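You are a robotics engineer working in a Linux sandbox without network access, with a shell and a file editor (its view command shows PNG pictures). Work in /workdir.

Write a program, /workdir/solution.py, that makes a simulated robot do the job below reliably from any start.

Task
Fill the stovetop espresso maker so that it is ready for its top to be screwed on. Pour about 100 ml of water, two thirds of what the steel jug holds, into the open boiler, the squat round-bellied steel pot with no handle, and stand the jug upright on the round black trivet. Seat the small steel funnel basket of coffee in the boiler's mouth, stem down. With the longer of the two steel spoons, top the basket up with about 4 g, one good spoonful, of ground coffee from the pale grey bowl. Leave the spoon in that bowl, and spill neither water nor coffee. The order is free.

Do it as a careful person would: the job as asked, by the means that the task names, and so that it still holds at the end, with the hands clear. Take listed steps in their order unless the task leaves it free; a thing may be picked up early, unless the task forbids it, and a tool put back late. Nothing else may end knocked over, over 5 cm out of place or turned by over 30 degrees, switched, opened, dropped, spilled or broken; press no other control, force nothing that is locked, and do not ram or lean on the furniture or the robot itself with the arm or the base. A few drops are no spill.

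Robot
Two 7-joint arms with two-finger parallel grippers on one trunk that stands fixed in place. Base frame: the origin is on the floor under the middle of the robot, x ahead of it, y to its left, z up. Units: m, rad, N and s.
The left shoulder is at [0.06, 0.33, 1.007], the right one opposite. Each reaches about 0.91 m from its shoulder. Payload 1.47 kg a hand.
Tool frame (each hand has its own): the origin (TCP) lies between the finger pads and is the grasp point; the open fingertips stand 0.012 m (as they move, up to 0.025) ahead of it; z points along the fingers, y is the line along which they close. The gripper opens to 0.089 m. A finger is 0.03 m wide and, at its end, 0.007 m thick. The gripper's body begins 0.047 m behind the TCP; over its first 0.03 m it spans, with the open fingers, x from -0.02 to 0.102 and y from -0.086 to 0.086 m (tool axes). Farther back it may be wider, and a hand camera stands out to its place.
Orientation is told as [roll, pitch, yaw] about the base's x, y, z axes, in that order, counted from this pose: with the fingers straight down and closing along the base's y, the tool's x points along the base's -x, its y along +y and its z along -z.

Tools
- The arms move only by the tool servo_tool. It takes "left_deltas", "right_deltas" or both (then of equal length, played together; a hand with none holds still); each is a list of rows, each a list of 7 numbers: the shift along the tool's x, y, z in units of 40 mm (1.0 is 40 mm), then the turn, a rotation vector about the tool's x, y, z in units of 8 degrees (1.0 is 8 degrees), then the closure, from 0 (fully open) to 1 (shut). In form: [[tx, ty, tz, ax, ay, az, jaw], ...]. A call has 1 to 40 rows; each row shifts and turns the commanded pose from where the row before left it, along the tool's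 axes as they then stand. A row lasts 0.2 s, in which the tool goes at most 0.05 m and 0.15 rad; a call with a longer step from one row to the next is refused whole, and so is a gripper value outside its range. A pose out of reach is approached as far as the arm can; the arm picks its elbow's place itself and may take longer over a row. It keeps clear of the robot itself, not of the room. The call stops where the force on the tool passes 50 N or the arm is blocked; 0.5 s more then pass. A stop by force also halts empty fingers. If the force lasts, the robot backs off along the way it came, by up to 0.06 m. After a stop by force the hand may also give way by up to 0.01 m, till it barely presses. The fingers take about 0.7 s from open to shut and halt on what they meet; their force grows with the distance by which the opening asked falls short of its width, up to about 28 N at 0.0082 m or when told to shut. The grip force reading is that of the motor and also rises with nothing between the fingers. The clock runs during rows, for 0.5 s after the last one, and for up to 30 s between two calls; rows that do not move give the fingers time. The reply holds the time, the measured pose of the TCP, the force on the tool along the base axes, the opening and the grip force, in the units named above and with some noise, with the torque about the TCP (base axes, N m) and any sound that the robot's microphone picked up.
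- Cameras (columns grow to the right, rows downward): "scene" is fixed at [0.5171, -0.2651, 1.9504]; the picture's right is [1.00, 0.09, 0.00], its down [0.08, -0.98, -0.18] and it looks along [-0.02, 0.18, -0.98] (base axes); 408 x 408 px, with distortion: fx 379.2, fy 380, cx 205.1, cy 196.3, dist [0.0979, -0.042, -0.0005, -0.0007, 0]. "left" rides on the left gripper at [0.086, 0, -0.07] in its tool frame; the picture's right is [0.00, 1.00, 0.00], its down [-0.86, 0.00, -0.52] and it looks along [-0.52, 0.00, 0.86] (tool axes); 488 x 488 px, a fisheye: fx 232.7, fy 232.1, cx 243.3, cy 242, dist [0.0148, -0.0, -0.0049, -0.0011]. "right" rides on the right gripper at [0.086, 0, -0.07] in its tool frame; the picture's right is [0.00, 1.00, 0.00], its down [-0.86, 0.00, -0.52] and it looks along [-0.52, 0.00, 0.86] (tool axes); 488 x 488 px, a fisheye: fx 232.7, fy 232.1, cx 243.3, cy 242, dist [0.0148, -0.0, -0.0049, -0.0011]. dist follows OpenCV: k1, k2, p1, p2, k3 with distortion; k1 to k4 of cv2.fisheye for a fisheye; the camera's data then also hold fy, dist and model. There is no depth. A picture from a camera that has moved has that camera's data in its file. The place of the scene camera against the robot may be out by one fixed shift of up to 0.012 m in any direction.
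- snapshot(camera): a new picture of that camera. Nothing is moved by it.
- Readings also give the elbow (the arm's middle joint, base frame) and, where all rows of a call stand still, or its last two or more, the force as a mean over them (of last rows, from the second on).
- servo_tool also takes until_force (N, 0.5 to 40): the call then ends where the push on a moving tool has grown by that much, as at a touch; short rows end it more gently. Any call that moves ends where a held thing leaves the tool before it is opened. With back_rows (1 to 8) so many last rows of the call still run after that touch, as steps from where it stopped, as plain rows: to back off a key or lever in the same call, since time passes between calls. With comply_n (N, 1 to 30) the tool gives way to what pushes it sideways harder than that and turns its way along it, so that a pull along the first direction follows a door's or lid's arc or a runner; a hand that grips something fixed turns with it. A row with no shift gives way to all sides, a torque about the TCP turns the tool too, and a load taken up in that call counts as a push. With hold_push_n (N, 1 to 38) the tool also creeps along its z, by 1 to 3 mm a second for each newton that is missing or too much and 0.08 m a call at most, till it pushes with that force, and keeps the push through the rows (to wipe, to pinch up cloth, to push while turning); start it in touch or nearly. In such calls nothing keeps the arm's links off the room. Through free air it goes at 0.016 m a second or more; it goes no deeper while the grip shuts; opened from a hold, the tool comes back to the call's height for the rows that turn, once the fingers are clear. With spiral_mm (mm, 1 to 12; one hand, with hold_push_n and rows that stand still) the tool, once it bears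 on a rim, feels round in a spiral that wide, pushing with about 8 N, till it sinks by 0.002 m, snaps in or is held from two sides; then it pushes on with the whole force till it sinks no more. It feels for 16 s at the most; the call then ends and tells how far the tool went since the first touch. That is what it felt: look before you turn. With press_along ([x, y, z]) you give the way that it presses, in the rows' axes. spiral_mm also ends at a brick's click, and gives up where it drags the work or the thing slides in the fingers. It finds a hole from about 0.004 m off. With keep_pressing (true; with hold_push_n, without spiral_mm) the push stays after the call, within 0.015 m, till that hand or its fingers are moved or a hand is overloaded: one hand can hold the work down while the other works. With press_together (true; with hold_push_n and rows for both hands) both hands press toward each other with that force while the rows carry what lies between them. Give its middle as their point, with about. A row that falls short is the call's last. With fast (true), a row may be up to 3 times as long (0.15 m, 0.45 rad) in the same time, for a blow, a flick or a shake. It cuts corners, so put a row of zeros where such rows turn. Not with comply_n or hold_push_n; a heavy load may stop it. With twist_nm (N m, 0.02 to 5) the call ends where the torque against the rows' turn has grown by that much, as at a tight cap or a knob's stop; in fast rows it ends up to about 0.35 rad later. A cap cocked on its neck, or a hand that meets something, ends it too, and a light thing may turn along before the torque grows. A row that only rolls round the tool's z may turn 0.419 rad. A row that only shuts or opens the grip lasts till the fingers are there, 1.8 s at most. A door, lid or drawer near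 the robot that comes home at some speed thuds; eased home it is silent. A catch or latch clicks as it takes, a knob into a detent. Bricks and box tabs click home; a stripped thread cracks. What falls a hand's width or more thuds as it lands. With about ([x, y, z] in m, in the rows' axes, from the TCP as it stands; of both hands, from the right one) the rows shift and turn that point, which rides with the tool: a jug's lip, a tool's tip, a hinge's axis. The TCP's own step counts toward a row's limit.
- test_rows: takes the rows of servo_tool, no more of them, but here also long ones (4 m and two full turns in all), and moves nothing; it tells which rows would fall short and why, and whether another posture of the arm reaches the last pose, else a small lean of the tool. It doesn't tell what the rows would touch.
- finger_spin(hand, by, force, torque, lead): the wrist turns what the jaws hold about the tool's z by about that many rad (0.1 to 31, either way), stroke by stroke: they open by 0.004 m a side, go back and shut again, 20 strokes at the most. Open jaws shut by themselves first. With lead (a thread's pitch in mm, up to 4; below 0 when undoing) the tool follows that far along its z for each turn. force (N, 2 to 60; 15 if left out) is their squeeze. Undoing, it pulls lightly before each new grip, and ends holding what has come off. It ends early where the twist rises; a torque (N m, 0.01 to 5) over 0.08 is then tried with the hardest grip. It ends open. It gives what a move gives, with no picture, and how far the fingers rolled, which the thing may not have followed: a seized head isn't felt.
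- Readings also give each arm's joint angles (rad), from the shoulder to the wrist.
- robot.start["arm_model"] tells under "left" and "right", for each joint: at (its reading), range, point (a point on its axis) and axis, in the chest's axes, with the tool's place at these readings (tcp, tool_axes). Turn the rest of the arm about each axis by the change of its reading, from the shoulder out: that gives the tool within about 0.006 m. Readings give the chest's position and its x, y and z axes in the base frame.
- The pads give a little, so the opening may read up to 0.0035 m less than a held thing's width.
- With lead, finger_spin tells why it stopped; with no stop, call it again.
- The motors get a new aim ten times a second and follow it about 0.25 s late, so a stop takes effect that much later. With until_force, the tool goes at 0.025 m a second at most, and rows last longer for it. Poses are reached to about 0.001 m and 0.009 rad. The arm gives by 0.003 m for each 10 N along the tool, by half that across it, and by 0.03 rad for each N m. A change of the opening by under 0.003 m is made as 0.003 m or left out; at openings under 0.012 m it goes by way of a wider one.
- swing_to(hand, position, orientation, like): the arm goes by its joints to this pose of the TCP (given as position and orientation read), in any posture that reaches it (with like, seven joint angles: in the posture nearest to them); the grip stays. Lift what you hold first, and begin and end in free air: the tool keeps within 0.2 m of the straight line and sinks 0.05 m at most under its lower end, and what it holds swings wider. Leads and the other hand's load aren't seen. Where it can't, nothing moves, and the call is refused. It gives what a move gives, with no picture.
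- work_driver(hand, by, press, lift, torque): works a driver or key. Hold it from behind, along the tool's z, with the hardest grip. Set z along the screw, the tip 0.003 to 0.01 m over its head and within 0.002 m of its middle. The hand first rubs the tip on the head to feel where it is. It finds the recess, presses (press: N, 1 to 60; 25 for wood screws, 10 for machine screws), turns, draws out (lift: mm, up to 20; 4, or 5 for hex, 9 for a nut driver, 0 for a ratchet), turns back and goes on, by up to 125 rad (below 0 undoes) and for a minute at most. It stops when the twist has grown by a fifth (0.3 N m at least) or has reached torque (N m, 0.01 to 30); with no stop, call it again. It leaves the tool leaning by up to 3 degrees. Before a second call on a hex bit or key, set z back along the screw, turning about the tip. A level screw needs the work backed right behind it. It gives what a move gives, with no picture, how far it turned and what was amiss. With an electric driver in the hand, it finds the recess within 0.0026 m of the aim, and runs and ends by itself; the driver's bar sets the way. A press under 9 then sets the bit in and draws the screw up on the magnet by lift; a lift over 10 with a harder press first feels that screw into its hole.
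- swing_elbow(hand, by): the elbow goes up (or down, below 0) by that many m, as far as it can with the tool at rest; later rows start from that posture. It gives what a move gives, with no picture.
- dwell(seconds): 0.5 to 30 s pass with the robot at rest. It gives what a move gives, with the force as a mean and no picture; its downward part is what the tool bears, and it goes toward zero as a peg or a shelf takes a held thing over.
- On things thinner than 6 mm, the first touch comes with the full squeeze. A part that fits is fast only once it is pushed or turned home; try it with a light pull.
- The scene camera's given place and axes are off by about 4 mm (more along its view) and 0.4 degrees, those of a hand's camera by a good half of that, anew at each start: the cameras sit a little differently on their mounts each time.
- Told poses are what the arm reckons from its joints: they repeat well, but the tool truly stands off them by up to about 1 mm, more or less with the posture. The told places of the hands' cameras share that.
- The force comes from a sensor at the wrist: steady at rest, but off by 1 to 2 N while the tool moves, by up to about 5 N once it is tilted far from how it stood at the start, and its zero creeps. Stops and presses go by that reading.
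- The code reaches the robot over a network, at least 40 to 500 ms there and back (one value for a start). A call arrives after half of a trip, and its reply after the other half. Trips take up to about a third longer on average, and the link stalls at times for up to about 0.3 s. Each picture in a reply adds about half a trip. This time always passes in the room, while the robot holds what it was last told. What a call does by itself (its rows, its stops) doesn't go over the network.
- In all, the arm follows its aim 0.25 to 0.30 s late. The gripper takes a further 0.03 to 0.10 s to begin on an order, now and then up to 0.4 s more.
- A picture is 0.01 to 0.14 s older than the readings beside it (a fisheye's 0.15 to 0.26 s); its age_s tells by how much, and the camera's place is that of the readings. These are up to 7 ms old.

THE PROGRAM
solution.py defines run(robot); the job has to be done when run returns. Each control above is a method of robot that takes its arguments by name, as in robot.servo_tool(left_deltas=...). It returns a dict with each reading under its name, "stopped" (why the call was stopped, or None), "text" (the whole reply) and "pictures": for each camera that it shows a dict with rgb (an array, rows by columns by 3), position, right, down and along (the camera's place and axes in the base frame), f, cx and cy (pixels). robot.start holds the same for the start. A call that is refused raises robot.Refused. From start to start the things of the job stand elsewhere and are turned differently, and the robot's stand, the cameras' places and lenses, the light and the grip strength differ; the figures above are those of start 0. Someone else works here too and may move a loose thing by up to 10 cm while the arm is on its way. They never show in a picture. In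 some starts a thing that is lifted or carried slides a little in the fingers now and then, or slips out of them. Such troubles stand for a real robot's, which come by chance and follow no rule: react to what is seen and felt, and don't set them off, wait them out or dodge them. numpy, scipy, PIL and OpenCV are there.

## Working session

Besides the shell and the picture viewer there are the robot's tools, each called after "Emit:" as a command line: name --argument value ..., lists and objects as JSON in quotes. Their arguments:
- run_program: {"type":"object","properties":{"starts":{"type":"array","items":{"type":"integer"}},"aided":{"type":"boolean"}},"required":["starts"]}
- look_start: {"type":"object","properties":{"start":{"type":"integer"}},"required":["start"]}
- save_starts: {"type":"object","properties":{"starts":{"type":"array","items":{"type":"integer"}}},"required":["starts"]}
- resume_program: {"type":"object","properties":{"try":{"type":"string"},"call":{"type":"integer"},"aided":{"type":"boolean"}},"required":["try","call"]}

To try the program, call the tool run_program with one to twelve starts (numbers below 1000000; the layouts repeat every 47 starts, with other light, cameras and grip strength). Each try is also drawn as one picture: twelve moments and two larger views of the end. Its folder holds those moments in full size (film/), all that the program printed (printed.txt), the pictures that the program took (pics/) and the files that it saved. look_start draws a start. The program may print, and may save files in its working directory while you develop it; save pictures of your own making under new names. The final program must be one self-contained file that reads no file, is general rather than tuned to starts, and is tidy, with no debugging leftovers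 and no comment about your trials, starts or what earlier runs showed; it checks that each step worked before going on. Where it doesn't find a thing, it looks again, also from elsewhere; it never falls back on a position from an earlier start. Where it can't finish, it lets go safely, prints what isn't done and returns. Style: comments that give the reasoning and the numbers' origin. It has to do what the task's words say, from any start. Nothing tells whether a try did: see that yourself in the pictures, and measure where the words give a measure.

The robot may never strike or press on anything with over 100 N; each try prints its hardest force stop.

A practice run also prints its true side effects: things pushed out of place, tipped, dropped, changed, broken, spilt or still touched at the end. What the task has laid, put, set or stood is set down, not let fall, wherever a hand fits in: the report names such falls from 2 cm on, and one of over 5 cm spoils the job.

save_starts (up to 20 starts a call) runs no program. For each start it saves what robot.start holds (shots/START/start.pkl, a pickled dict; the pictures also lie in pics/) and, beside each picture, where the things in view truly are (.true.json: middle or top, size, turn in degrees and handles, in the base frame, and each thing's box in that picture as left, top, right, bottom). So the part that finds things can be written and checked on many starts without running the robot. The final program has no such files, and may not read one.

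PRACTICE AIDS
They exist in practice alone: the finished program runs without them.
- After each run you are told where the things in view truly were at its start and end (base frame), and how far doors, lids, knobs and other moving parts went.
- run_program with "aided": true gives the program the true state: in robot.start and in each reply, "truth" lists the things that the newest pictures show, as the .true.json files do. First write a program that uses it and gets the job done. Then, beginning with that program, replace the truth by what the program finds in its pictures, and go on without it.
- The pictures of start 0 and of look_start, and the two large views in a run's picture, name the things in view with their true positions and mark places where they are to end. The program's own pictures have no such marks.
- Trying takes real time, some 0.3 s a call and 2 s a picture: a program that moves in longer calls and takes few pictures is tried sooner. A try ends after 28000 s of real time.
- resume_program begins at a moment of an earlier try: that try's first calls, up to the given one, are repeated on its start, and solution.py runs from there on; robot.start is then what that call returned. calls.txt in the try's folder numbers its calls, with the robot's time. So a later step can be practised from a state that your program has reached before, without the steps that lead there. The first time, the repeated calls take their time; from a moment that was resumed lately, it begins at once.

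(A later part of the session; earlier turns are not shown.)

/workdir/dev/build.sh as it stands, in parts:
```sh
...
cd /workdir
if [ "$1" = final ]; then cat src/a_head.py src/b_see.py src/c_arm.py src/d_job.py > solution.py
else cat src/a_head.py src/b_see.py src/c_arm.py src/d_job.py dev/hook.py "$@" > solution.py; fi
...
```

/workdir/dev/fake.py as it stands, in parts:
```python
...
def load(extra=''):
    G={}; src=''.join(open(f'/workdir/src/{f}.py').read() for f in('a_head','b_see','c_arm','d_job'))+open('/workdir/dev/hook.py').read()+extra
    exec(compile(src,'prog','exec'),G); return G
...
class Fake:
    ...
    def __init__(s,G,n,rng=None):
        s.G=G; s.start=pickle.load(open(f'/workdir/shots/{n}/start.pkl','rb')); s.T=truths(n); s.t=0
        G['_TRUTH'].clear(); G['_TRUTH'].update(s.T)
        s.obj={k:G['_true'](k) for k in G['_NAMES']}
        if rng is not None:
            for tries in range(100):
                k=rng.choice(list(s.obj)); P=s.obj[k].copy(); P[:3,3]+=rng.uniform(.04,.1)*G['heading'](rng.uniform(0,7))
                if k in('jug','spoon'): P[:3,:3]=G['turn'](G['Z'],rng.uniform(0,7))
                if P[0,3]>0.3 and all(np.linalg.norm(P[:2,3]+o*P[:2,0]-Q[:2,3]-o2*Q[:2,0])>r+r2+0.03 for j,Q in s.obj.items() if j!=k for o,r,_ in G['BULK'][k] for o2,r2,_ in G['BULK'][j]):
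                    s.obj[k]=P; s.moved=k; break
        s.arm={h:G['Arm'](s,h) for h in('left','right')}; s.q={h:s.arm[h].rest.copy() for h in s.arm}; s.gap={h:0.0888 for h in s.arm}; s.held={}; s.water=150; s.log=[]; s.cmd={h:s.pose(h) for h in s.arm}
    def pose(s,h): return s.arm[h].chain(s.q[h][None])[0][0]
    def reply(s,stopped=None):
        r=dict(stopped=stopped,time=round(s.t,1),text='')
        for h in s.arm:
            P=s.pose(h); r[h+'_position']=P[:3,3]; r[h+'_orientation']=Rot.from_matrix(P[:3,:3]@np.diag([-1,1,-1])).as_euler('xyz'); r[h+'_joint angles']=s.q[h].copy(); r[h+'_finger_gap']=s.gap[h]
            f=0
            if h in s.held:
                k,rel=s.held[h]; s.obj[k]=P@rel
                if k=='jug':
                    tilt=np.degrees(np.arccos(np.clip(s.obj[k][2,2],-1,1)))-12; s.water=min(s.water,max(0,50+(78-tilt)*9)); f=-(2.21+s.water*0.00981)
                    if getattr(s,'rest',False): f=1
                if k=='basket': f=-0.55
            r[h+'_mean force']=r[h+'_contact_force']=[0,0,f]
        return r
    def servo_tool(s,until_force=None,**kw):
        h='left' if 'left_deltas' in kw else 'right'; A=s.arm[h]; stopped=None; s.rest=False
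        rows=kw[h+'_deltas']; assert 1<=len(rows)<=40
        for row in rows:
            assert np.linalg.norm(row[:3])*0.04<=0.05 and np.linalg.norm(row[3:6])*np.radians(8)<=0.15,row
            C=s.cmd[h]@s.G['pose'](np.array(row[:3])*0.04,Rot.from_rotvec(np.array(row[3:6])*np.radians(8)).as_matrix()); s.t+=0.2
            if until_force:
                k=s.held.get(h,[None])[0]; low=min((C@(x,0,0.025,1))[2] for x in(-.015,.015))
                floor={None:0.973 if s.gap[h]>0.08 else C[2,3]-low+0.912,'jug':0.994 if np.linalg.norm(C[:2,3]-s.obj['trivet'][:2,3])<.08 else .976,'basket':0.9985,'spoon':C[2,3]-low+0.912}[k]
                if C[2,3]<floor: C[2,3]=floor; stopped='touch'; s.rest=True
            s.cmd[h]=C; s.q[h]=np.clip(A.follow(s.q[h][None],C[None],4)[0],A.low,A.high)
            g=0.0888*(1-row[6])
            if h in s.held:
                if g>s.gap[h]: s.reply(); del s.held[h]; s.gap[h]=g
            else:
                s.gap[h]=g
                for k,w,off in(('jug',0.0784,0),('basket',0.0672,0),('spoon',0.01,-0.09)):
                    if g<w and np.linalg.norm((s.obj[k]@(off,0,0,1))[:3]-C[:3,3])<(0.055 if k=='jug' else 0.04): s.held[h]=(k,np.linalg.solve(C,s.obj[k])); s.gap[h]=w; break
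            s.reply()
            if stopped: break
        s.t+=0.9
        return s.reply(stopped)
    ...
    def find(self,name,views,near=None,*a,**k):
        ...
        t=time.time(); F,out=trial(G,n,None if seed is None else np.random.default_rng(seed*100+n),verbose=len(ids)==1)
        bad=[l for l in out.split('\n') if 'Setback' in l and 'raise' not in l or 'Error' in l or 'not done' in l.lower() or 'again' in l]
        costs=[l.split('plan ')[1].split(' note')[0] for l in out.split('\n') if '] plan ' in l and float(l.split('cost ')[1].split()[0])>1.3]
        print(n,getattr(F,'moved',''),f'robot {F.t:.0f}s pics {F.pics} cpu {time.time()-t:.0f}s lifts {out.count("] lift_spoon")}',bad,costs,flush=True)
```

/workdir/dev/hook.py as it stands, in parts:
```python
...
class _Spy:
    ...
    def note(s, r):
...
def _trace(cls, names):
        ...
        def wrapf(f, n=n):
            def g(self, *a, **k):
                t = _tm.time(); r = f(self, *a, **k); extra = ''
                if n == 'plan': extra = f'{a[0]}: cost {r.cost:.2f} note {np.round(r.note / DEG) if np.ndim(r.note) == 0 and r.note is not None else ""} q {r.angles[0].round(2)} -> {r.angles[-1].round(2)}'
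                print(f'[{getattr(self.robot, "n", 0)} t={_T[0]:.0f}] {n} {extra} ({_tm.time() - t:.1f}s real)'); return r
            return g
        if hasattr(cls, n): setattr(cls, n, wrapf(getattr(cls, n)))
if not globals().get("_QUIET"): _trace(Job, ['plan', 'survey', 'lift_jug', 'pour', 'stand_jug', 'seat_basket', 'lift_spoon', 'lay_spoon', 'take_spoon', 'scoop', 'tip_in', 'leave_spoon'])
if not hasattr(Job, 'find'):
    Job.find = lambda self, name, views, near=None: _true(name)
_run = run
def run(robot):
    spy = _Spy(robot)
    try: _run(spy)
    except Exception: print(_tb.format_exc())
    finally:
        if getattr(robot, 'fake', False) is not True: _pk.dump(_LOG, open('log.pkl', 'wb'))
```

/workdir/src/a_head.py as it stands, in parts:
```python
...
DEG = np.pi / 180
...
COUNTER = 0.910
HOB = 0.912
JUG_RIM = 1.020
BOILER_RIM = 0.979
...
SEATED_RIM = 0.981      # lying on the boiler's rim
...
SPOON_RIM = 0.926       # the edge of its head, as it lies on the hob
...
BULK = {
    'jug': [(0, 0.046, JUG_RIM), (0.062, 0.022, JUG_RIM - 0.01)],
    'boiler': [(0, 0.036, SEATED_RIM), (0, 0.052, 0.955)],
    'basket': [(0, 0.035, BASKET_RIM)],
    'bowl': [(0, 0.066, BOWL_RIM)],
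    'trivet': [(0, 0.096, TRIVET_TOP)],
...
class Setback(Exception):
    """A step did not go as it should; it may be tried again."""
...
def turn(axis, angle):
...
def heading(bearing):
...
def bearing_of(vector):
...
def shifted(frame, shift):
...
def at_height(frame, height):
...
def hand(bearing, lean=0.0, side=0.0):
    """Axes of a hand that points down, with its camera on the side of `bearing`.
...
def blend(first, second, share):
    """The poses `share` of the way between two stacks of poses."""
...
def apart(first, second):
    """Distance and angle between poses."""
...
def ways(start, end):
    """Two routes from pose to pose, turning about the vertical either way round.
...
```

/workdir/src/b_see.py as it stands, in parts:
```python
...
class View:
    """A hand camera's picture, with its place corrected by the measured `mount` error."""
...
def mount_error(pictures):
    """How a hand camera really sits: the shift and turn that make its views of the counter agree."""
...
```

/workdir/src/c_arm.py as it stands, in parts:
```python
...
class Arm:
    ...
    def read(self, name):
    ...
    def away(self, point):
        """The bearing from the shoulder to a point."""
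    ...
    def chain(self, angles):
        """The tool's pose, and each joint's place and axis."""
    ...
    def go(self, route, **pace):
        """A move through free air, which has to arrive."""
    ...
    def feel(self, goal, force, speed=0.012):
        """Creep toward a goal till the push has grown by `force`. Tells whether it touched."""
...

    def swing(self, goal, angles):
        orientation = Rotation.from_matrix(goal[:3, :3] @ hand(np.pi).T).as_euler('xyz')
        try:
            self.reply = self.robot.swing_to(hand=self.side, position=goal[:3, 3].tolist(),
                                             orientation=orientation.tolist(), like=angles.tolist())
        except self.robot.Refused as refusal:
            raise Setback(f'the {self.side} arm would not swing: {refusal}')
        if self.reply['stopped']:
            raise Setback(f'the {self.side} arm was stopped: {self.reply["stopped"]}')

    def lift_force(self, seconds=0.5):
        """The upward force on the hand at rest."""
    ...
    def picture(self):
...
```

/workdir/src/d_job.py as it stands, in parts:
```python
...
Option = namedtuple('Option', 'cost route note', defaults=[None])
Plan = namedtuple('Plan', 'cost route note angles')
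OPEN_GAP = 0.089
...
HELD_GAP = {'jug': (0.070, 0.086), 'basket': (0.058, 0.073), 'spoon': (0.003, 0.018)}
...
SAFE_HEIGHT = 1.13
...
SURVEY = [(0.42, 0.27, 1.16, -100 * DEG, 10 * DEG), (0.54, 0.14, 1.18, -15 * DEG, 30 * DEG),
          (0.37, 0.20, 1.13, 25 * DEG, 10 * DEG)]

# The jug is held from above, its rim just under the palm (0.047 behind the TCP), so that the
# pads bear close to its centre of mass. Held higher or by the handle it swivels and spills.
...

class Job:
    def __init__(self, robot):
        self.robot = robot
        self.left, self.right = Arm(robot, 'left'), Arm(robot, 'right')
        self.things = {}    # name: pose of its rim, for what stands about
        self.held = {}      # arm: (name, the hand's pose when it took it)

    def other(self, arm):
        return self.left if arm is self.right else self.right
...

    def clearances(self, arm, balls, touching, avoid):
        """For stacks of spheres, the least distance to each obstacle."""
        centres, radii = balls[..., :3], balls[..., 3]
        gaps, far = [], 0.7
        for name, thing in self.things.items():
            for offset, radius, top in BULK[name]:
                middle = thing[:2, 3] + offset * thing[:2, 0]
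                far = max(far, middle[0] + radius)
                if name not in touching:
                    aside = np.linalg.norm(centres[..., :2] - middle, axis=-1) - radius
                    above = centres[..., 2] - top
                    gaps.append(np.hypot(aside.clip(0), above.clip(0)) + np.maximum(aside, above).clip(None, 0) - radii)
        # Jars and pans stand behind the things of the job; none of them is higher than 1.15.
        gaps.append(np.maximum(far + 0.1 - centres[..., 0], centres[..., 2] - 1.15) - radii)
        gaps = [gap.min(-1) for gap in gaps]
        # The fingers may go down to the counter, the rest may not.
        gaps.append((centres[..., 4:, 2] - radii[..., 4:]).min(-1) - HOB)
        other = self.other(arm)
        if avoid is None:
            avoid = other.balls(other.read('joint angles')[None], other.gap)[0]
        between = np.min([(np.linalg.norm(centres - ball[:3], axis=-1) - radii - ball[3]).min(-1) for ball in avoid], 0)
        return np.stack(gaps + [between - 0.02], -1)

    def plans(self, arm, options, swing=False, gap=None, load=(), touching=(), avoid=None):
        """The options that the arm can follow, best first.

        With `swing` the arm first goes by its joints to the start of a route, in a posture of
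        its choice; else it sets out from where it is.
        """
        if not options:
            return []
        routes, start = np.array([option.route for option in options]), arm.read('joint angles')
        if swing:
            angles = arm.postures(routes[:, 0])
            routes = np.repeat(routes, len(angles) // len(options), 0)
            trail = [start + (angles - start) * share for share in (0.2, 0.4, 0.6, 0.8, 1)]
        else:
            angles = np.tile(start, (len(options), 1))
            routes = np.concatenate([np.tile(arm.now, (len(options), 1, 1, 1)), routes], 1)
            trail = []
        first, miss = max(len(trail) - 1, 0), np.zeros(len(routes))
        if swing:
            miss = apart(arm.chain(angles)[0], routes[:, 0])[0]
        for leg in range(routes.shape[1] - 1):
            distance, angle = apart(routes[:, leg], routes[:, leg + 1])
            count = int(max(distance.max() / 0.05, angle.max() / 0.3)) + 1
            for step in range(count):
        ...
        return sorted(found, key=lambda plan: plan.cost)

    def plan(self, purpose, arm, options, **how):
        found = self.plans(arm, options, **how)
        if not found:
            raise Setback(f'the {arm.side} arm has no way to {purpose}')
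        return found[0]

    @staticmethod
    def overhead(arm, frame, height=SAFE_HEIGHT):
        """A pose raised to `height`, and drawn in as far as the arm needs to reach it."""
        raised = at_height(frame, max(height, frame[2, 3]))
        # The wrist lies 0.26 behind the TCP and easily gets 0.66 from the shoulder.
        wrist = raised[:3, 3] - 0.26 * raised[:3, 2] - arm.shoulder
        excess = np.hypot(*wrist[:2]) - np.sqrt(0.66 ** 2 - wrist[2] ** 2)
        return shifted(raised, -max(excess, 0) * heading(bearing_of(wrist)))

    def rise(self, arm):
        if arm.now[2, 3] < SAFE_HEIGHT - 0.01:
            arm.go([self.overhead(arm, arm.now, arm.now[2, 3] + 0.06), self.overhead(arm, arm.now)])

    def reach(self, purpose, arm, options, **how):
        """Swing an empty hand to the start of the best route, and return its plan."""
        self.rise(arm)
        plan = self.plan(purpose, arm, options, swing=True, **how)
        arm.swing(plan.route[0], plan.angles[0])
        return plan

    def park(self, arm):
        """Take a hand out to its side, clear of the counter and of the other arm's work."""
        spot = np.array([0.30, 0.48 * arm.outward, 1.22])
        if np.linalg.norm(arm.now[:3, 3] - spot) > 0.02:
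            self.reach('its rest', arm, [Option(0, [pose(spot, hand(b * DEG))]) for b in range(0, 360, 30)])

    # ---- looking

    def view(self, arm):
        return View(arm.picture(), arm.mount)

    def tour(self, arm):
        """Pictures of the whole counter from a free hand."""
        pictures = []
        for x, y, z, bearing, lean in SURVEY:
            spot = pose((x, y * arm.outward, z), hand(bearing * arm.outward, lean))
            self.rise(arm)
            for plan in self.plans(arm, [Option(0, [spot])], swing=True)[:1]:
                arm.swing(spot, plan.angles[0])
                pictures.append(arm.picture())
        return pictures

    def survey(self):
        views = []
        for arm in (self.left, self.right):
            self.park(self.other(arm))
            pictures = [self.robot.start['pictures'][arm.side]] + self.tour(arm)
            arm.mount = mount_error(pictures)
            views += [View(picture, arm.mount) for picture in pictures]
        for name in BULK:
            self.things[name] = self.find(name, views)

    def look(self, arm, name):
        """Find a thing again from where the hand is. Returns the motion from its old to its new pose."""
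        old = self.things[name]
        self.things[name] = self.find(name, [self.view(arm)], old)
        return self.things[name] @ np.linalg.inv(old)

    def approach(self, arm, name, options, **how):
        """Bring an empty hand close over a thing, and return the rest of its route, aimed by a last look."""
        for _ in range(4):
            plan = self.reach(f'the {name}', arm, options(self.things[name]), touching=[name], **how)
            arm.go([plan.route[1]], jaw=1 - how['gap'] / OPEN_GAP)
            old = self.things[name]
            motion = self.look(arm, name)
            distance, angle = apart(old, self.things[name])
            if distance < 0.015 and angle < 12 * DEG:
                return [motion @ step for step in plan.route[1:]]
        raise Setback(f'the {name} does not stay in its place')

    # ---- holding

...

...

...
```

```bash
cd /workdir && cp src/d_job.py dev/d_job_v1.py && python - <<'E'
s=open('src/d_job.py').read()
head,rest=s.split("    # ---- looking\n")
# ---- constants
a=head.index("# The jug is held from above"); b=head.index("class Job:")
head=head[:a]+'''# What is carried, as spheres (x, y, z, radius) in its own frame.
LOAD = {
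    'jug': [(*(0.028 * heading(a * 60 * DEG))[:2], -0.095, 0.016) for a in range(6)] + [(0, 0, -0.03, 0.045), (0.06, 0, -0.045, 0.03)],
    'basket': [(0, 0, -0.005, 0.035), (0, 0, -0.052, 0.012)],
    'spoon': [(0.012, 0, 0.004, 0.018), (-0.012, 0, 0.004, 0.018), (-0.15, 0, -0.003, 0.012)],
}

# The jug is held from the side with one finger through its handle, whose opening spans
# 0.945 to 0.995. It can neither swivel as it is tipped nor slide far.
JUG_GRIP_HEIGHT = 0.969
SPOUT = np.array([-0.0455, 0, 0])
WATER_ML = 100
NEWTON_PER_ML = 0.00981

# The spoon is pinched by its neck. There it arches highest over the hob and is nearly square;
# further back it is flat and rolls over between the pads.
SPOON_GRIP_BACK = 0.060
SPOON_JAW = 0.7
SPOON_TIP = np.array([0.029, 0, 0])
# The head's middle in a scoop: along the stroke from the bowl's middle, height, degrees of pitch.
STROKE = [(0, 1.02, 0), (-0.012, 0.99, 40), (-0.004, 0.956, 40), (0.011, 0.948, 28), (0.017, 0.958, 15), (0.016, 0.985, 0), (0.005, 1.01, 0)]
# The tip as the spoon is emptied: along from the basket's middle, height over its rim, degrees of pitch.
TIPPING = [(0.018, 0.045, 0), (0.016, 0.02, 0), (0.010, 0.008, 25), (0.004, 0.007, 45), (-0.002, 0.009, 80), (-0.002, 0.02, 80)]


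'''+head[b:]
head=head.replace("""        self.held = {}      # arm: (name, the hand's pose when it took it)
""","""        self.held = None    # the name of what a hand holds,
        self.in_hand = None  # and its pose in the tool's frame
        self.poured = 0.0
""")
head=head.replace("swing=False, gap=None, load=(), touching=(), avoid=None):","swing=False, start=None, gap=None, load=(), touching=()):")
head=head.replace("its choice; else it sets out from where it is.","its choice; else it sets out from where it is, or from the joint angles `start`.")
head=head.replace("routes, start = np.array([option.route for option in options]), arm.read('joint angles')","routes = np.array([option.route for option in options])\n        start = arm.read('joint angles') if start is None else start")
head=head.replace("np.tile(arm.now, (len(options), 1, 1, 1))","arm.chain(angles)[0][:, None]")
head=head.replace("balls, touching, avoid)","balls, touching)")
head=head.replace("""        if avoid is None:
            avoid = other.balls(other.read('joint angles')[None], other.gap)[0]
""","""        avoid = other.balls(other.read('joint angles')[None], other.gap)[0]
""")
a=head.index("    def plan(self"); b=head.index("    @staticmethod\n    def overhead")
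head=head[:a]+'''    @staticmethod
    def best(purpose, plans):
        if not plans:
            raise Setback(f'there is no way to {purpose}')
        return min(plans, key=lambda plan: plan.cost)

    @staticmethod
    def with_sequel(plans, sequels):
        """Of the best plans, those from whose end the work can go on, with the cost of that added."""
        return [plan._replace(cost=plan.cost + sequel.cost) for plan in plans[:8] for sequel in sequels(plan)[:1]]

'''+head[b:]
a=head.index("    def reach(self")
head=head[:a]+'''    def park(self, arm):
        """Take a hand out to its side, clear of the counter and of the other arm's work."""
        spot = np.array([0.30, 0.48 * arm.outward, 1.22])
        if np.linalg.norm(arm.now[:3, 3] - spot) > 0.02:
            self.rise(arm)
            options = [Option(0, [pose(spot, hand(bearing * DEG))]) for bearing in range(0, 360, 30)]
            arm.swing(self.best('park', self.plans(arm, options, swing=True)))

'''
body='''    # ---- looking

    def view(self, arm):
        return View(arm.picture(), arm.mount)

    def tour(self, arm):
        """Pictures of the whole counter from a free hand."""
        self.park(self.other(arm))
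        self.rise(arm)
        pictures = []
        for x, y, z, bearing, lean in SURVEY:
            spot = pose((x, y * arm.outward, z), hand(bearing * arm.outward, lean))
            for plan in self.plans(arm, [Option(0, [spot])], swing=True)[:1]:
                arm.swing(plan)
                pictures.append(arm.picture())
        return pictures

    def survey(self):
        views = []
        for arm in (self.left, self.right):
            pictures = [self.robot.start['pictures'][arm.side]] + self.tour(arm)
            arm.mount = mount_error(pictures)
            views += [View(picture, arm.mount) for picture in pictures]
        for name in BULK:
            self.things[name] = self.find(name, views)

    def look(self, arm, name):
        """Find a thing again from where the hand is. Returns the motion from its old to its new pose."""
        old = self.things[name]
        self.things[name] = self.find(name, [self.view(arm)], old)
        return self.things[name] @ np.linalg.inv(old)

    def approach(self, arm, name, choose, jaw=0.0):
        """Bring an empty hand close to a thing, and return the rest of its route, aimed by a last look.

        `choose` makes the plan: the pose to swing to, the pose close by, the grip.
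        """
        self.park(self.other(arm))
        for _ in range(4):
            self.rise(arm)
            planned, plan = self.things[name], choose(self.things[name])
            arm.swing(plan)
            for step in (blend(plan.route[0], plan.route[1], 0.5), plan.route[1], None):
                self.look(arm, name)
                distance, angle = apart(planned, self.things[name])
                if distance > 0.012 or angle > 10 * DEG:
                    break
                if step is None:
                    return [self.things[name] @ np.linalg.solve(planned, step) for step in plan.route[1:]]
                arm.go([step], jaw=jaw)
        raise Setback(f'the {name} does not stay in its place')

    # ---- holding

    def take(self, arm, name):
        """Shut the fingers on a thing."""
        arm.grip(1.0)
        self.held, self.in_hand = name, np.linalg.solve(arm.now, self.things.pop(name))
        self.check_grip(arm)

    def check_grip(self, arm):
        least, most = HELD_GAP[self.held]
        if not least < arm.gap < most:
            raise Setback(f'the {self.held} is not in the fingers (opening {arm.gap:.3f})')

    def carry(self, arm, route, **pace):
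        arm.go(route, **pace)
        self.check_grip(arm)

    def inspect(self, arm):
        self.view(arm)

    def release(self, arm, jaw=0.0):
        place = arm.now @ self.in_hand
        arm.grip(jaw)
        self.things[self.held] = pose(place[:3, 3], turn(Z, bearing_of(place[:, 0])))
        self.held = None

    @staticmethod
    def load(name, in_hand):
        return [(*(in_hand @ (x, y, z, 1))[:3], radius) for x, y, z, radius in LOAD[name]]

    def set_down(self, arm, down):
        """Lower what is held till it stands. A stop by force can be a mere jolt, so press once to be sure."""
        self.carry(arm, [shifted(down, 0.015 * Z)], speed=0.08)
        hanging = arm.lift_force()
        for _ in range(4):
            if not arm.feel(shifted(down, -0.008 * Z), 3):
                break
            touch = arm.now
            arm.go([shifted(touch, -0.001 * Z)])
            print('press', arm.lift_force() - hanging, touch[2, 3] - down[2, 3])
            if arm.lift_force() - hanging > 1:
                return
        raise Setback(f'the {self.held} found nothing to stand on')

    # ---- water

    def over_boiler(self, in_hand, bearing, tilt, rise=0.0):
        """The hand's pose with the spout over the boiler and the jug's base toward `bearing`.

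        The spout stays 0.035 above the rim, which the finger beneath it needs,
        and 0.010 short of the middle, as the water leaves it forward.
        """
        axes = turn(Z, bearing) @ turn(Y, -tilt)
        spout = self.things['boiler'][:3, 3] + 0.010 * heading(bearing) + (0.035 + rise) * Z
        return pose(spout - axes @ SPOUT, axes) @ np.linalg.inv(in_hand)

    def pour_plans(self, angles, in_hand):
        """Ways to carry the jug upright to the boiler, its base 0.02 over the rim, and to tip it there."""
        arm = self.right
        now = arm.chain(angles[None])[0][0]
        lifted = shifted(now, (BOILER_RIM + 0.13 - (now @ in_hand)[2, 3]) * Z)
        options = []
        for bearing in np.arange(0, 360, 20) * DEG:
            tilts = [self.over_boiler(in_hand, bearing, tilt * DEG, rise) for tilt, rise in ((25, 0.07), (50, 0.02), (65, 0), (88, 0))]
            for way in ways(lifted, self.over_boiler(in_hand, bearing, 0, 0.095)):
                options.append(Option(0, [lifted, *way, *tilts], bearing))
        return self.plans(arm, options, start=angles, gap=0.083, load=self.load('jug', in_hand), touching=['jug', 'boiler'])

    def hook_plans(self, jugs):
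        """Ways to take the jug from either side, for each of its poses, that lead on to the pour."""
        options = []
        for jug in jugs:
            for side in (1, -1):
                # Leaning less, the palm would meet the jug; leaning more, the wrist would graze the counter.
                axes = hand(bearing_of(jug[:, 0]) + side * np.pi / 2, 75 * DEG)
                # The spout makes the body reach 0.006 further on its side.
                grip = pose((*(jug[:2, 3] - 0.003 * jug[:2, 0]), JUG_GRIP_HEIGHT), axes)
                before = shifted(grip, -0.07 * axes[:, 2])
                options.append(Option(0, [at_height(before, SAFE_HEIGHT), before, grip], jug))
        plans = self.plans(self.right, options, swing=True, gap=OPEN_GAP, touching=['jug'])
        return self.with_sequel(plans, lambda plan: self.pour_plans(plan.angles[-1], np.linalg.solve(plan.route[-1], plan.note)))

    def turn_jug(self):
        """Take the jug from above and turn it, just clear of the counter, so that its handle can be hooked."""
        arm = self.right

        def choose(jug):
            options = []
            for facing in (0, np.pi):
                # The rim stays 0.005 under the palm.
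                grip = pose((*jug[:2, 3], JUG_RIM - 0.042), hand(bearing_of(jug[:, 0]) + facing))
                options.append(Option(0, [self.overhead(arm, grip), shifted(grip, 0.085 * Z), grip]))
            plans = self.plans(arm, options, swing=True, gap=OPEN_GAP, touching=['jug'])
            hooks = self.hook_plans([pose(jug[:3, 3], turn(Z, bearing * DEG)) for bearing in range(0, 360, 20)])
            return self.best('turn the jug', self.with_sequel(plans, lambda plan: turns(plan.angles[-1], np.linalg.solve(plan.route[-1], jug), hooks)))

        def turns(angles, in_hand, hooks):
            now = shifted(arm.chain(angles[None])[0][0], 0.012 * Z)
            options = [Option(hook.cost, [now, *way]) for hook in hooks
                       for way in ways(now, shifted(hook.note @ np.linalg.inv(in_hand), 0.012 * Z))]
            self.hooks = hooks
            return self.plans(arm, options, start=angles, gap=0.078, load=self.load('jug', in_hand)[-2:], touching=['jug'])

        above, grip = self.approach(arm, 'jug', choose)
        arm.go([above], speed=0.05)
        if not arm.slide(grip):
            raise Setback('the fingers did not pass round the jug')
        self.take(arm, 'jug')
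        plan = self.best('turn the jug', turns(arm.read('joint angles'), self.in_hand, self.hooks))
        self.carry(arm, plan.route[:1], speed=0.04)
        self.carry(arm, plan.route[1:], speed=0.06)
        self.set_down(arm, shifted(plan.route[-1], -0.015 * Z))
        self.release(arm)
        arm.go([shifted(arm.now, 0.07 * Z)], speed=0.08)

    def lift_jug(self):
        arm = self.right
        self.park(self.left)
        self.rise(arm)
        if min([plan.cost for plan in self.hook_plans([self.things['jug']])], default=np.inf) > 2:
            self.turn_jug()
        before, grip = self.approach(arm, 'jug', lambda jug: self.best('hook the jug', self.hook_plans([jug])))
        arm.go([before], speed=0.05)
        if not arm.slide(grip):
            raise Setback('the fingers did not pass round the jug')
        self.take(arm, 'jug')
        self.carry(arm, [shifted(arm.now, 0.02 * Z)], speed=0.05)
        self.inspect(arm)

    def weigh(self, arm, frame, count):
        """The upward force at a pose. Each move leaves the sensor off by some 0.1 N, so take several."""
        forces = []
        for _ in range(count):
            arm.go([shifted(frame, 0.006 * Z), frame], speed=0.05)
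            forces.append(arm.lift_force())
        print('weigh', np.round(forces, 2))
        return np.mean(forces)

    def pour(self):
        arm = self.right
        self.lift_jug()
        plan = self.best('pour', self.pour_plans(arm.read('joint angles'), self.in_hand))
        self.carry(arm, plan.route[:1], speed=0.1)
        self.carry(arm, plan.route[1:5], speed=0.12, spin=0.45)
        self.look(arm, 'boiler')

        def tipped(tilt, rise=0.0):
            return self.over_boiler(self.in_hand, plan.note, tilt * DEG, rise)

        self.carry(arm, [tipped(25, 0.07), tipped(50, 0.02)], speed=0.08, spin=0.3)
        self.look(arm, 'boiler')
        ready = arm.now
        full = self.weigh(arm, ready, 6)
        tilt = 74
        while True:
            self.look(arm, 'boiler')
            self.carry(arm, [tipped(60)], spin=0.2)
            self.carry(arm, [tipped(t) for t in np.linspace(60, tilt, 4)[1:]], spin=0.08)
            arm.lift_force(2.5)
            self.view(arm)
            self.carry(arm, [tipped(60), ready], spin=0.3)
            self.poured = (self.weigh(arm, ready, 5) - full) / NEWTON_PER_ML
            print('tilt', tilt, 'poured', self.poured)
            if self.poured > WATER_ML - 8 or tilt >= 88:
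                break
            tilt = min(tilt + min((WATER_ML - self.poured) / 9, 7), 88)
        self.carry(arm, [tipped(25, 0.07), tipped(0, 0.095)], speed=0.08, spin=0.4)

    def stand_jug(self):
        arm = self.right
        self.inspect(arm)
        middle, options = self.things['trivet'][:3, 3], []
        for bearing in np.arange(0, 360, 20) * DEG:
            down = pose(middle + (JUG_RIM - COUNTER) * Z, turn(Z, bearing)) @ np.linalg.inv(self.in_hand)
            out = shifted(down, -0.07 * down[:3, 2])
            options += [Option(0, [*way, down, out, at_height(out, SAFE_HEIGHT)]) for way in ways(arm.now, at_height(down, arm.now[2, 3]))]
        plan = self.best('stand the jug', self.plans(arm, options, load=self.load('jug', self.in_hand), touching=['trivet']))
        self.carry(arm, plan.route[:4], speed=0.15, spin=0.5)
        self.set_down(arm, self.look(arm, 'trivet') @ plan.route[4])
        self.release(arm)
        if not arm.slide(shifted(arm.now, -0.07 * arm.now[:3, 2])):
            raise Setback('the finger is caught in the handle')
        self.rise(arm)
        self.view(arm)

    # ---- basket

    def seat_basket(self):
        arm = self.left
        # The fingertips, 0.0195 ahead of the TCP at this opening, reach 0.008 below the flange.
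        depth = 0.0115

        def choose(basket):
            options = []
            for bearing in arm.away(basket[:3, 3]) + np.arange(-90, 91, 30) * DEG:
                grip = pose(basket[:3, 3] + depth * Z, hand(bearing))
                options.append(Option(0, [self.overhead(arm, grip), shifted(grip, 0.055 * Z), grip]))
            return self.best('take the basket', self.plans(arm, options, swing=True, gap=OPEN_GAP, touching=['basket']))

        above, grip = self.approach(arm, 'basket', choose)
        arm.go([above, grip], speed=0.06)
        for jaw in (0.16, 0.2, 0.24, 0.28):
            arm.grip(jaw)
        self.take(arm, 'basket')
        lifted = at_height(grip, BOILER_RIM + 0.095)
        self.carry(arm, [lifted], speed=0.08)
        self.inspect(arm)
        mouth = self.things['boiler'][:3, 3]
        options = []
        for bearing in arm.away(mouth) + np.arange(-120, 121, 30) * DEG:
            seat = pose((*mouth[:2], SEATED_RIM + depth), hand(bearing))
            for way in ways(lifted, self.overhead(arm, seat, lifted[2, 3])):
                options.append(Option(0, [*way, shifted(seat, 0.045 * Z), seat]))
        plan = self.best('seat the basket', self.plans(arm, options, load=self.load('basket', self.in_hand), touching=['boiler']))
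        self.carry(arm, plan.route[:4], speed=0.12, spin=0.5)
        motion = self.look(arm, 'boiler')
        near, seat = [motion @ step for step in plan.route[4:]]
        self.carry(arm, [near], speed=0.06)
        seat = self.look(arm, 'boiler') @ seat
        arm.go([at_height(seat, near[2, 3] - 0.01)], speed=0.05)
        arm.feel(shifted(seat, -0.002 * Z), 2)
        print('seat short by', arm.now[2, 3] - seat[2, 3])
        self.view(arm)
        self.release(arm, 0.15)
        del self.things['basket']
        arm.go([shifted(arm.now, 0.055 * Z)], speed=0.08)
        self.view(arm)

    # ---- coffee

    @staticmethod
    def spoon_grip(facing, lean, side=0.0):
        """The hand's pose in the frame of a spoon that lies flat."""
        axes = hand(facing * DEG, lean * DEG, side * DEG)
        # The fingertips' lowest corner goes down to the hob beside the neck.
        corner = np.array([-0.015 * np.clip(lean / 15, -1, 1), 0, 0.025])
        return pose((-SPOON_GRIP_BACK - 0.01 * (facing != 0 or lean < 20), 0, HOB - SPOON_RIM) - axes @ corner, axes)

    def spoon_plans(self, arm, spoons, grips):
        """Ways down to the spoon, for each of its poses and each (cost, grip)."""
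        options = []
        for spoon in spoons:
            for cost, grip in grips:
                down = spoon @ grip
                options.append(Option(cost, [self.overhead(arm, down), self.overhead(arm, down, down[2, 3] + 0.04), down], (spoon, grip)))
        return self.plans(arm, options, swing=True, gap=(1 - SPOON_JAW) * OPEN_GAP, touching=['spoon'])

    def lift_spoon(self, arm, grips):
        above, down = self.approach(arm, 'spoon', lambda spoon: self.best('take the spoon', self.spoon_plans(arm, [spoon], grips)), SPOON_JAW)
        arm.go([above, shifted(down, 0.018 * Z)], speed=0.08)
        arm.feel(shifted(down, -0.006 * Z), 3)
        arm.go([shifted(arm.now, 0.0007 * Z)])
        # A first pinch centres the spoon, which may roll as it is pushed; let go, it lies flat again.
        arm.grip(0.89)
        arm.grip(0.84)
        self.take(arm, 'spoon')
        self.carry(arm, [self.overhead(arm, arm.now, arm.now[2, 3] + 0.04)], speed=0.08)
        self.inspect(arm)

    @staticmethod
    def spoon_path(in_hand, target, bearing, steps, point=np.zeros(3)):
        """The hand's poses that take a point of the spoon through steps of (along, up, pitch) from a target."""
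        poses = []
        for along, up, pitch in steps:
            axes = turn(Z, bearing) @ turn(Y, pitch * DEG)
            poses.append(pose(target + along * heading(bearing) + up * Z - axes @ point, axes) @ np.linalg.inv(in_hand))
        return poses

    def scooping_grips(self):
        """The grips with which the left arm can scoop from the bowl, each with its cost."""
        arm, bowl, grips = self.left, self.things['bowl'][:3, 3], []
        for lean in (25, 35, 45, 55, 62):
            grip = self.spoon_grip(0, lean)
            paths = [self.spoon_path(np.linalg.inv(grip), bowl * (1, 1, 0), arm.away(bowl) + bearing * DEG, STROKE) for bearing in range(-60, 61, 30)]
            options = [Option(0, [self.overhead(arm, path[0]), *path]) for path in paths]
            grips += [(plan.cost + abs(lean - 35) / 100, grip) for plan in self.plans(arm, options, swing=True, gap=0.007, touching=['bowl', 'spoon'])[:1]]
        return grips

    def move_spoon(self, wanted):
        """Lay the spoon where one of the wanted grips can take it, or at least nearer to the left arm."""
        spoon, places = self.things['spoon'], []
        for x in (0.52, 0.60, 0.68):
            for y in (-0.14, -0.04, 0.06, 0.2, 0.34):
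                for bearing in self.left.away(np.array([x, y])) + np.array([-50, 0, 50, 115, 180, -115]) * DEG:
                    place = pose((x, y, SPOON_RIM) + SPOON_GRIP_BACK * heading(bearing), turn(Z, bearing))
                    balls = np.array([self.load('spoon', shifted(place, 0.04 * Z))])
                    if self.clearances(self.left, np.tile(balls, (1, 2, 1)), ['spoon'])[0, :-3].min() > 0.04:
                        places.append(place)
        worth = [3 + 10 * np.linalg.norm(place[:2, 3] - self.left.shoulder[:2]) for place in places]
        for plan in self.spoon_plans(self.left, places, wanted):
            index = next(i for i, place in enumerate(places) if place is plan.note[0])
            worth[index] = min(worth[index], plan.cost)
        # Tilted sideways the pads meet the neck askew, so that is the last resort.
        grips = [(abs(lean) / 100 + abs(side) / 12, self.spoon_grip(facing, lean, side))
                 for facing in (0, 180) for lean in (-20, 0, 20, 35, 50) for side in (0, -12, 12, -24, 24, -34, 34)]
        choices = []
        for arm in (self.left, self.right):
            picks = {}
            for pick in self.spoon_plans(arm, [spoon], grips):
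                picks.setdefault(id(pick.note[1]), pick)
            for pick in list(picks.values())[:3]:
                for put in self.spoon_plans(arm, places, [(0, pick.note[1])]):
                    index = next(i for i, place in enumerate(places) if place is put.note[0])
                    choices.append(Plan(pick.cost + put.cost + worth[index], put.route, (arm, *put.note), None))
        arm, place, grip = self.best('move the spoon', choices).note
        self.lift_spoon(arm, [(0, grip)])
        self.rise(arm)
        plan = self.best('lay the spoon down', self.spoon_plans(arm, [place], [(0, grip)]))
        arm.swing(plan)
        self.carry(arm, plan.route[1:2])
        self.carry(arm, [shifted(plan.route[2], 0.012 * Z)], speed=0.08)
        arm.feel(shifted(plan.route[2], -0.006 * Z), 2)
        self.release(arm, SPOON_JAW)
        arm.go(plan.route[1:2], speed=0.08)

    def take_spoon(self):
        for _ in range(4):
            for arm in (self.left, self.right):
                self.rise(arm)
            self.park(self.right)
            wanted = self.scooping_grips()
            if self.spoon_plans(self.left, [self.things['spoon']], wanted):
                return self.lift_spoon(self.left, wanted)
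            self.park(self.left)
            self.move_spoon(wanted)
        raise Setback('the spoon cannot be brought within reach')

    def bring_spoon(self, purpose, name, target, steps, point=np.zeros(3), **pace):
        """Carry the spoon level to the start of a path at a thing. Returns the path's bearing."""
        arm = self.left
        lifted = self.overhead(arm, arm.now, arm.now[2, 3] + 1.02 - (arm.now @ self.in_hand)[2, 3])
        options = []
        for bearing in np.arange(0, 360, 15) * DEG:
            path = self.spoon_path(self.in_hand, target, bearing, steps, point)
            options += [Option(0, [lifted, *way, *path[1:]], bearing) for way in ways(lifted, path[0])]
        plan = self.best(purpose, self.plans(arm, options, load=self.load('spoon', self.in_hand), touching=[name]))
        self.carry(arm, plan.route[:5], **pace)
        return plan.note

    def scoop(self):
        arm = self.left
        bearing = self.bring_spoon('scoop', 'bowl', self.things['bowl'][:3, 3] * (1, 1, 0), STROKE, speed=0.15)
        self.look(arm, 'bowl')
        path = self.spoon_path(self.in_hand, self.things['bowl'][:3, 3] * (1, 1, 0), bearing, STROKE)
        self.carry(arm, path[1:2], speed=0.1)
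        self.carry(arm, path[2:], speed=0.03, spin=0.25)
        self.inspect(arm)

    def tip_in(self):
        arm = self.left
        bearing = self.bring_spoon('empty the spoon', 'boiler', self.things['boiler'][:3, 3], TIPPING, SPOON_TIP, speed=0.12, spin=0.5)
        self.look(arm, 'boiler')
        path = self.spoon_path(self.in_hand, self.things['boiler'][:3, 3] + 0.002 * Z, bearing, TIPPING, SPOON_TIP)
        self.carry(arm, path[:2], speed=0.05)
        self.view(arm)
        self.carry(arm, path[2:], speed=0.03, spin=0.2)
        self.view(arm)
        self.carry(arm, path[:1], speed=0.08)
        self.view(arm)

    def leave_spoon(self):
        arm = self.left
        steps = [(0.01, 1.02, 0), (0.018, 0.985, 20), (0.018, 0.959, 14)]
        bearing = self.bring_spoon('leave the spoon', 'bowl', self.things['bowl'][:3, 3] * (1, 1, 0), steps, speed=0.15)
        self.look(arm, 'bowl')
        path = self.spoon_path(self.in_hand, self.things['bowl'][:3, 3] * (1, 1, 0), bearing, steps)
        self.carry(arm, path[1:], speed=0.04)
        self.release(arm, 0.8)
        del self.things['spoon']
        arm.go([self.overhead(arm, arm.now, arm.now[2, 3] + 0.05)], speed=0.05)
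        self.view(arm)
        self.park(arm)


def run(robot):
    job = Job(robot)
    job.survey()
    job.pour()
    job.stand_jug()
    job.seat_basket()
    job.take_spoon()
    job.scoop()
    job.tip_in()
    job.leave_spoon()
'''
open('src/d_job.py','w').write(head+body)
s=open('src/c_arm.py').read()
s=s.replace("""    def swing(self, goal, angles):
""","""    def slide(self, goal):
        \"\"\"Creep to a goal past things close by. Tells whether it got there; one stop may be a mere jolt.\"\"\"
        for _ in range(2):
            if not self.feel(goal, 2.5, speed=0.025) or apart(self.now, goal)[0] < 0.004:
                return True
        return False

    def swing(self, plan):
        \"\"\"Go by the joints to the start of a plan's route.\"\"\"
        goal, angles = plan.route[0], plan.angles[0]
""")
open('src/c_arm.py','w').write(s)
s=open('dev/hook.py').read()
s=s.replace("print(f'[{getattr(self.robot","_say(f'[{getattr(self.robot").replace("if n == 'plan': extra","if False: extra")
s=s.replace("['plan', 'survey', 'lift_jug',","['survey', 'turn_jug', 'move_spoon', 'lift_jug',")
s=s.replace("_run = run\n","""_OUT = []
def _say(*a):
    _OUT.append(' '.join(str(x) for x in a))
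    if globals().get('_LOUD'): _print(*a)
_print = print
def print(*a):
    _say(*a)
_best = Job.best
def _tbest(purpose, plans):
    r = _best(purpose, plans)
    _say(f'   plan {purpose}: cost {r.cost:.2f}', '' if r.angles is None else f'q {r.angles[0].round(1)} -> {r.angles[-1].round(1)}'); return r
Job.best = staticmethod(_tbest)
_run = run
""")
s=s.replace("except Exception: print(_tb.format_exc())","except Exception: _say(_tb.format_exc()); _print(_tb.format_exc().strip().split('\\n')[-1])")
s=s.replace("_pk.dump(_LOG, open('log.pkl', 'wb'))","_pk.dump(_LOG, open('log.pkl', 'wb')); open('out.txt', 'w').write('\\n'.join(_OUT))")
open('dev/hook.py','w').write(s)
s=open('dev/fake.py').read()
s=s.replace("G={}; src","G={'_LOUD':True}; src")
s=s.replace("-12; s.water","; s.water")
a=s.index("                k=s.held.get(h,[None])[0]; low"); b=s.index("            s.cmd[h]=C;")
s=s[:a]+"""                k,rel=s.held.get(h,[None,None]); low=min((C@(x,0,0.025,1))[2] for x in(-.015,.015))
                if k=='jug': floor=C[2,3]-(C@rel)[2,3]+(1.038 if np.linalg.norm(C[:2,3]-s.obj['trivet'][:2,3])<.08 else 1.02)
                elif k=='basket': floor=C[2,3]-(C@rel)[2,3]+0.9825
                else: floor=C[2,3]-low+0.912
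                if C[2,3]<floor: C[2,3]=floor; stopped='as much as was asked'; s.floor=floor
"""+s[b:]
s=s.replace("                    if getattr(s,'rest',False): f=1\n","").replace("                if k=='basket': f=-0.55\n","                if k=='basket': f=-0.55\n                if abs(P[2,3]+0.001-getattr(s,'floor',0))<0.0005: f+=3.3\n")
s=s.replace("('jug',0.0784,0),('basket',0.0672,0),('spoon',0.01,-0.09)","('jug',0.08,0),('basket',0.0672,0),('spoon',0.007,-0.06)").replace("0.055 if k=='jug'","0.06 if k=='jug'")
s=s.replace("costs=[l.split('plan ')[1].split(' note')[0] for l in out.split('\\n') if '] plan ' in l and float(l.split('cost ')[1].split()[0])>1.3]","costs=[l.split('plan ')[1].split(' q ')[0] for l in out.split('\\n') if '   plan ' in l and float(l.split('cost ')[1].split()[0])>2.2]")
s=s.replace("bad=[l for","bad=sorted({l for").replace("or 'again' in l]","or 'again' in l})").replace("""lifts {out.count("] lift_spoon")}'""","""turns {out.count("] turn_jug")} moves {out.count("] move_spoon")}'""")
open('dev/fake.py','w').write(s)
E
python dev/fake.py 3 | cut -c1-150 | tail -60
```

```text
   plan park: cost 0.06 q [ 0.1 -0.6 -0.4  1.8 -0.2  1.9 -2.4] -> [ 0.1 -0.6 -0.4  1.8 -0.2  1.9 -2.4]
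   plan park: cost 0.05 q [-0.6 -0.5 -0.   1.8 -0.   1.9 -0. ] -> [-0.6 -0.5 -0.   1.8 -0.   1.9 -0. ]
[14 t=22] survey  (0.1s real)
   plan hook the jug: cost 0.43 q [ 1.  -0.3  0.3  2.3 -1.2  1.6  2. ] -> [ 0.9 -0.1  0.2  2.5 -1.4  1.3  2.4]
[25 t=38] lift_jug  (0.7s real)
   plan pour: cost 0.19 q [ 0.9 -0.2  0.2  2.5 -1.4  1.4  2.3] -> [ 0.9  0.3  0.2  1.9 -1.6  1.6  0.7]
weigh [-3.68 -3.68 -3.68 -3.68 -3.68 -3.68]
weigh [-3.05 -3.05 -3.05 -3.05 -3.05]
tilt 74 poured 64.00000000000036
weigh [-2.7 -2.7 -2.7 -2.7 -2.7]
tilt 77.99999999999996 poured 100.00000000000013
[75 t=124] pour  (1.1s real)
   plan stand the jug: cost 0.49 q [ 0.8  0.1  0.1  2.1 -1.6  1.1  2.1] -> [ 0.6  0.1 -0.1  1.9 -1.4  1.4  2. ]
press 3.3 1.3322676295501878e-15
[88 t=144] stand_jug  (0.2s real)
   plan park: cost 0.07 q [-0.6 -0.5  0.   1.8 -0.   1.9  2.6] -> [-0.6 -0.5  0.   1.8 -0.   1.9  2.6]
   plan take the basket: cost 0.05 q [-0.1  0.1 -0.   1.5 -0.   1.6  0.5] -> [-0.1  0.  -0.   1.9 -0.   1.2  0.5]
   plan seat the basket: cost 0.76 q [-0.1  0.   0.   1.7 -0.   1.4  0.5] -> [ 0.2  0.2  0.3  1.7 -0.1  1.2  0.6]
seat short by 0.0015000000014457893
[113 t=182] seat_basket  (0.2s real)
   plan park: cost 0.06 q [-0.6 -0.5 -0.   1.8 -0.   1.9 -0. ] -> [-0.6 -0.5 -0.   1.8 -0.   1.9 -0. ]
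   plan move the spoon: cost 0.77 
   plan take the spoon: cost 0.08 q [0.4 0.3 0.  1.3 0.2 1.3 2.4] -> [0.4 0.8 0.  1.  0.2 1.1 2.3]
[129 t=205] lift_spoon  (0.1s real)
   plan lay the spoon down: cost 0.05 q [ 0.2 -0.   0.   1.7  0.3  1.4  1.9] -> [0.3 0.1 0.  2.1 0.4 0.9 1.7]
[136 t=219] move_spoon  (1.1s real)
   plan park: cost 0.04 q [-0.6 -0.5  0.   1.8  0.   1.9  1.5] -> [-0.6 -0.5  0.   1.8  0.   1.9  1.5]
   plan take the spoon: cost 0.42 q [ 0.5  0.3  0.1  1.4  0.7  1.1 -1.3] -> [ 0.5  0.4  0.2  1.8  0.9  0.8 -1.7]
[152 t=241] lift_spoon  (0.1s real)
[152 t=241] take_spoon  (1.4s real)
   plan scoop: cost 0.45 q [ 0.5  0.4  0.2  1.7  0.9  0.9 -1.5] -> [ 0.1  0.2 -0.1  1.9  0.9  0.5 -1.2]
[157 t=256] scoop  (0.2s real)
   plan empty the spoon: cost 0.14 q [ 0.1  0.2 -0.1  1.9  0.9  0.5 -1.2] -> [ 0.6  0.4  0.2  1.3 -0.6  1.8 -1.1]
[165 t=276] tip_in  (0.2s real)
   plan leave the spoon: cost 0.07 q [ 0.   0.2  0.   1.7  0.8  1.5 -2. ] -> [ 0.   0.5 -0.2  1.4  0.7  1.1 -1.4]
   plan park: cost 0.06 q [-0.6 -0.5 -0.   1.8 -0.   1.9 -0.6] -> [-0.6 -0.5 -0.   1.8 -0.   1.9 -0.6]
[173 t=291] leave_spoon  (0.1s real)
3  robot 291s pics 43 cpu 3s turns 0 moves 0 [] []
```

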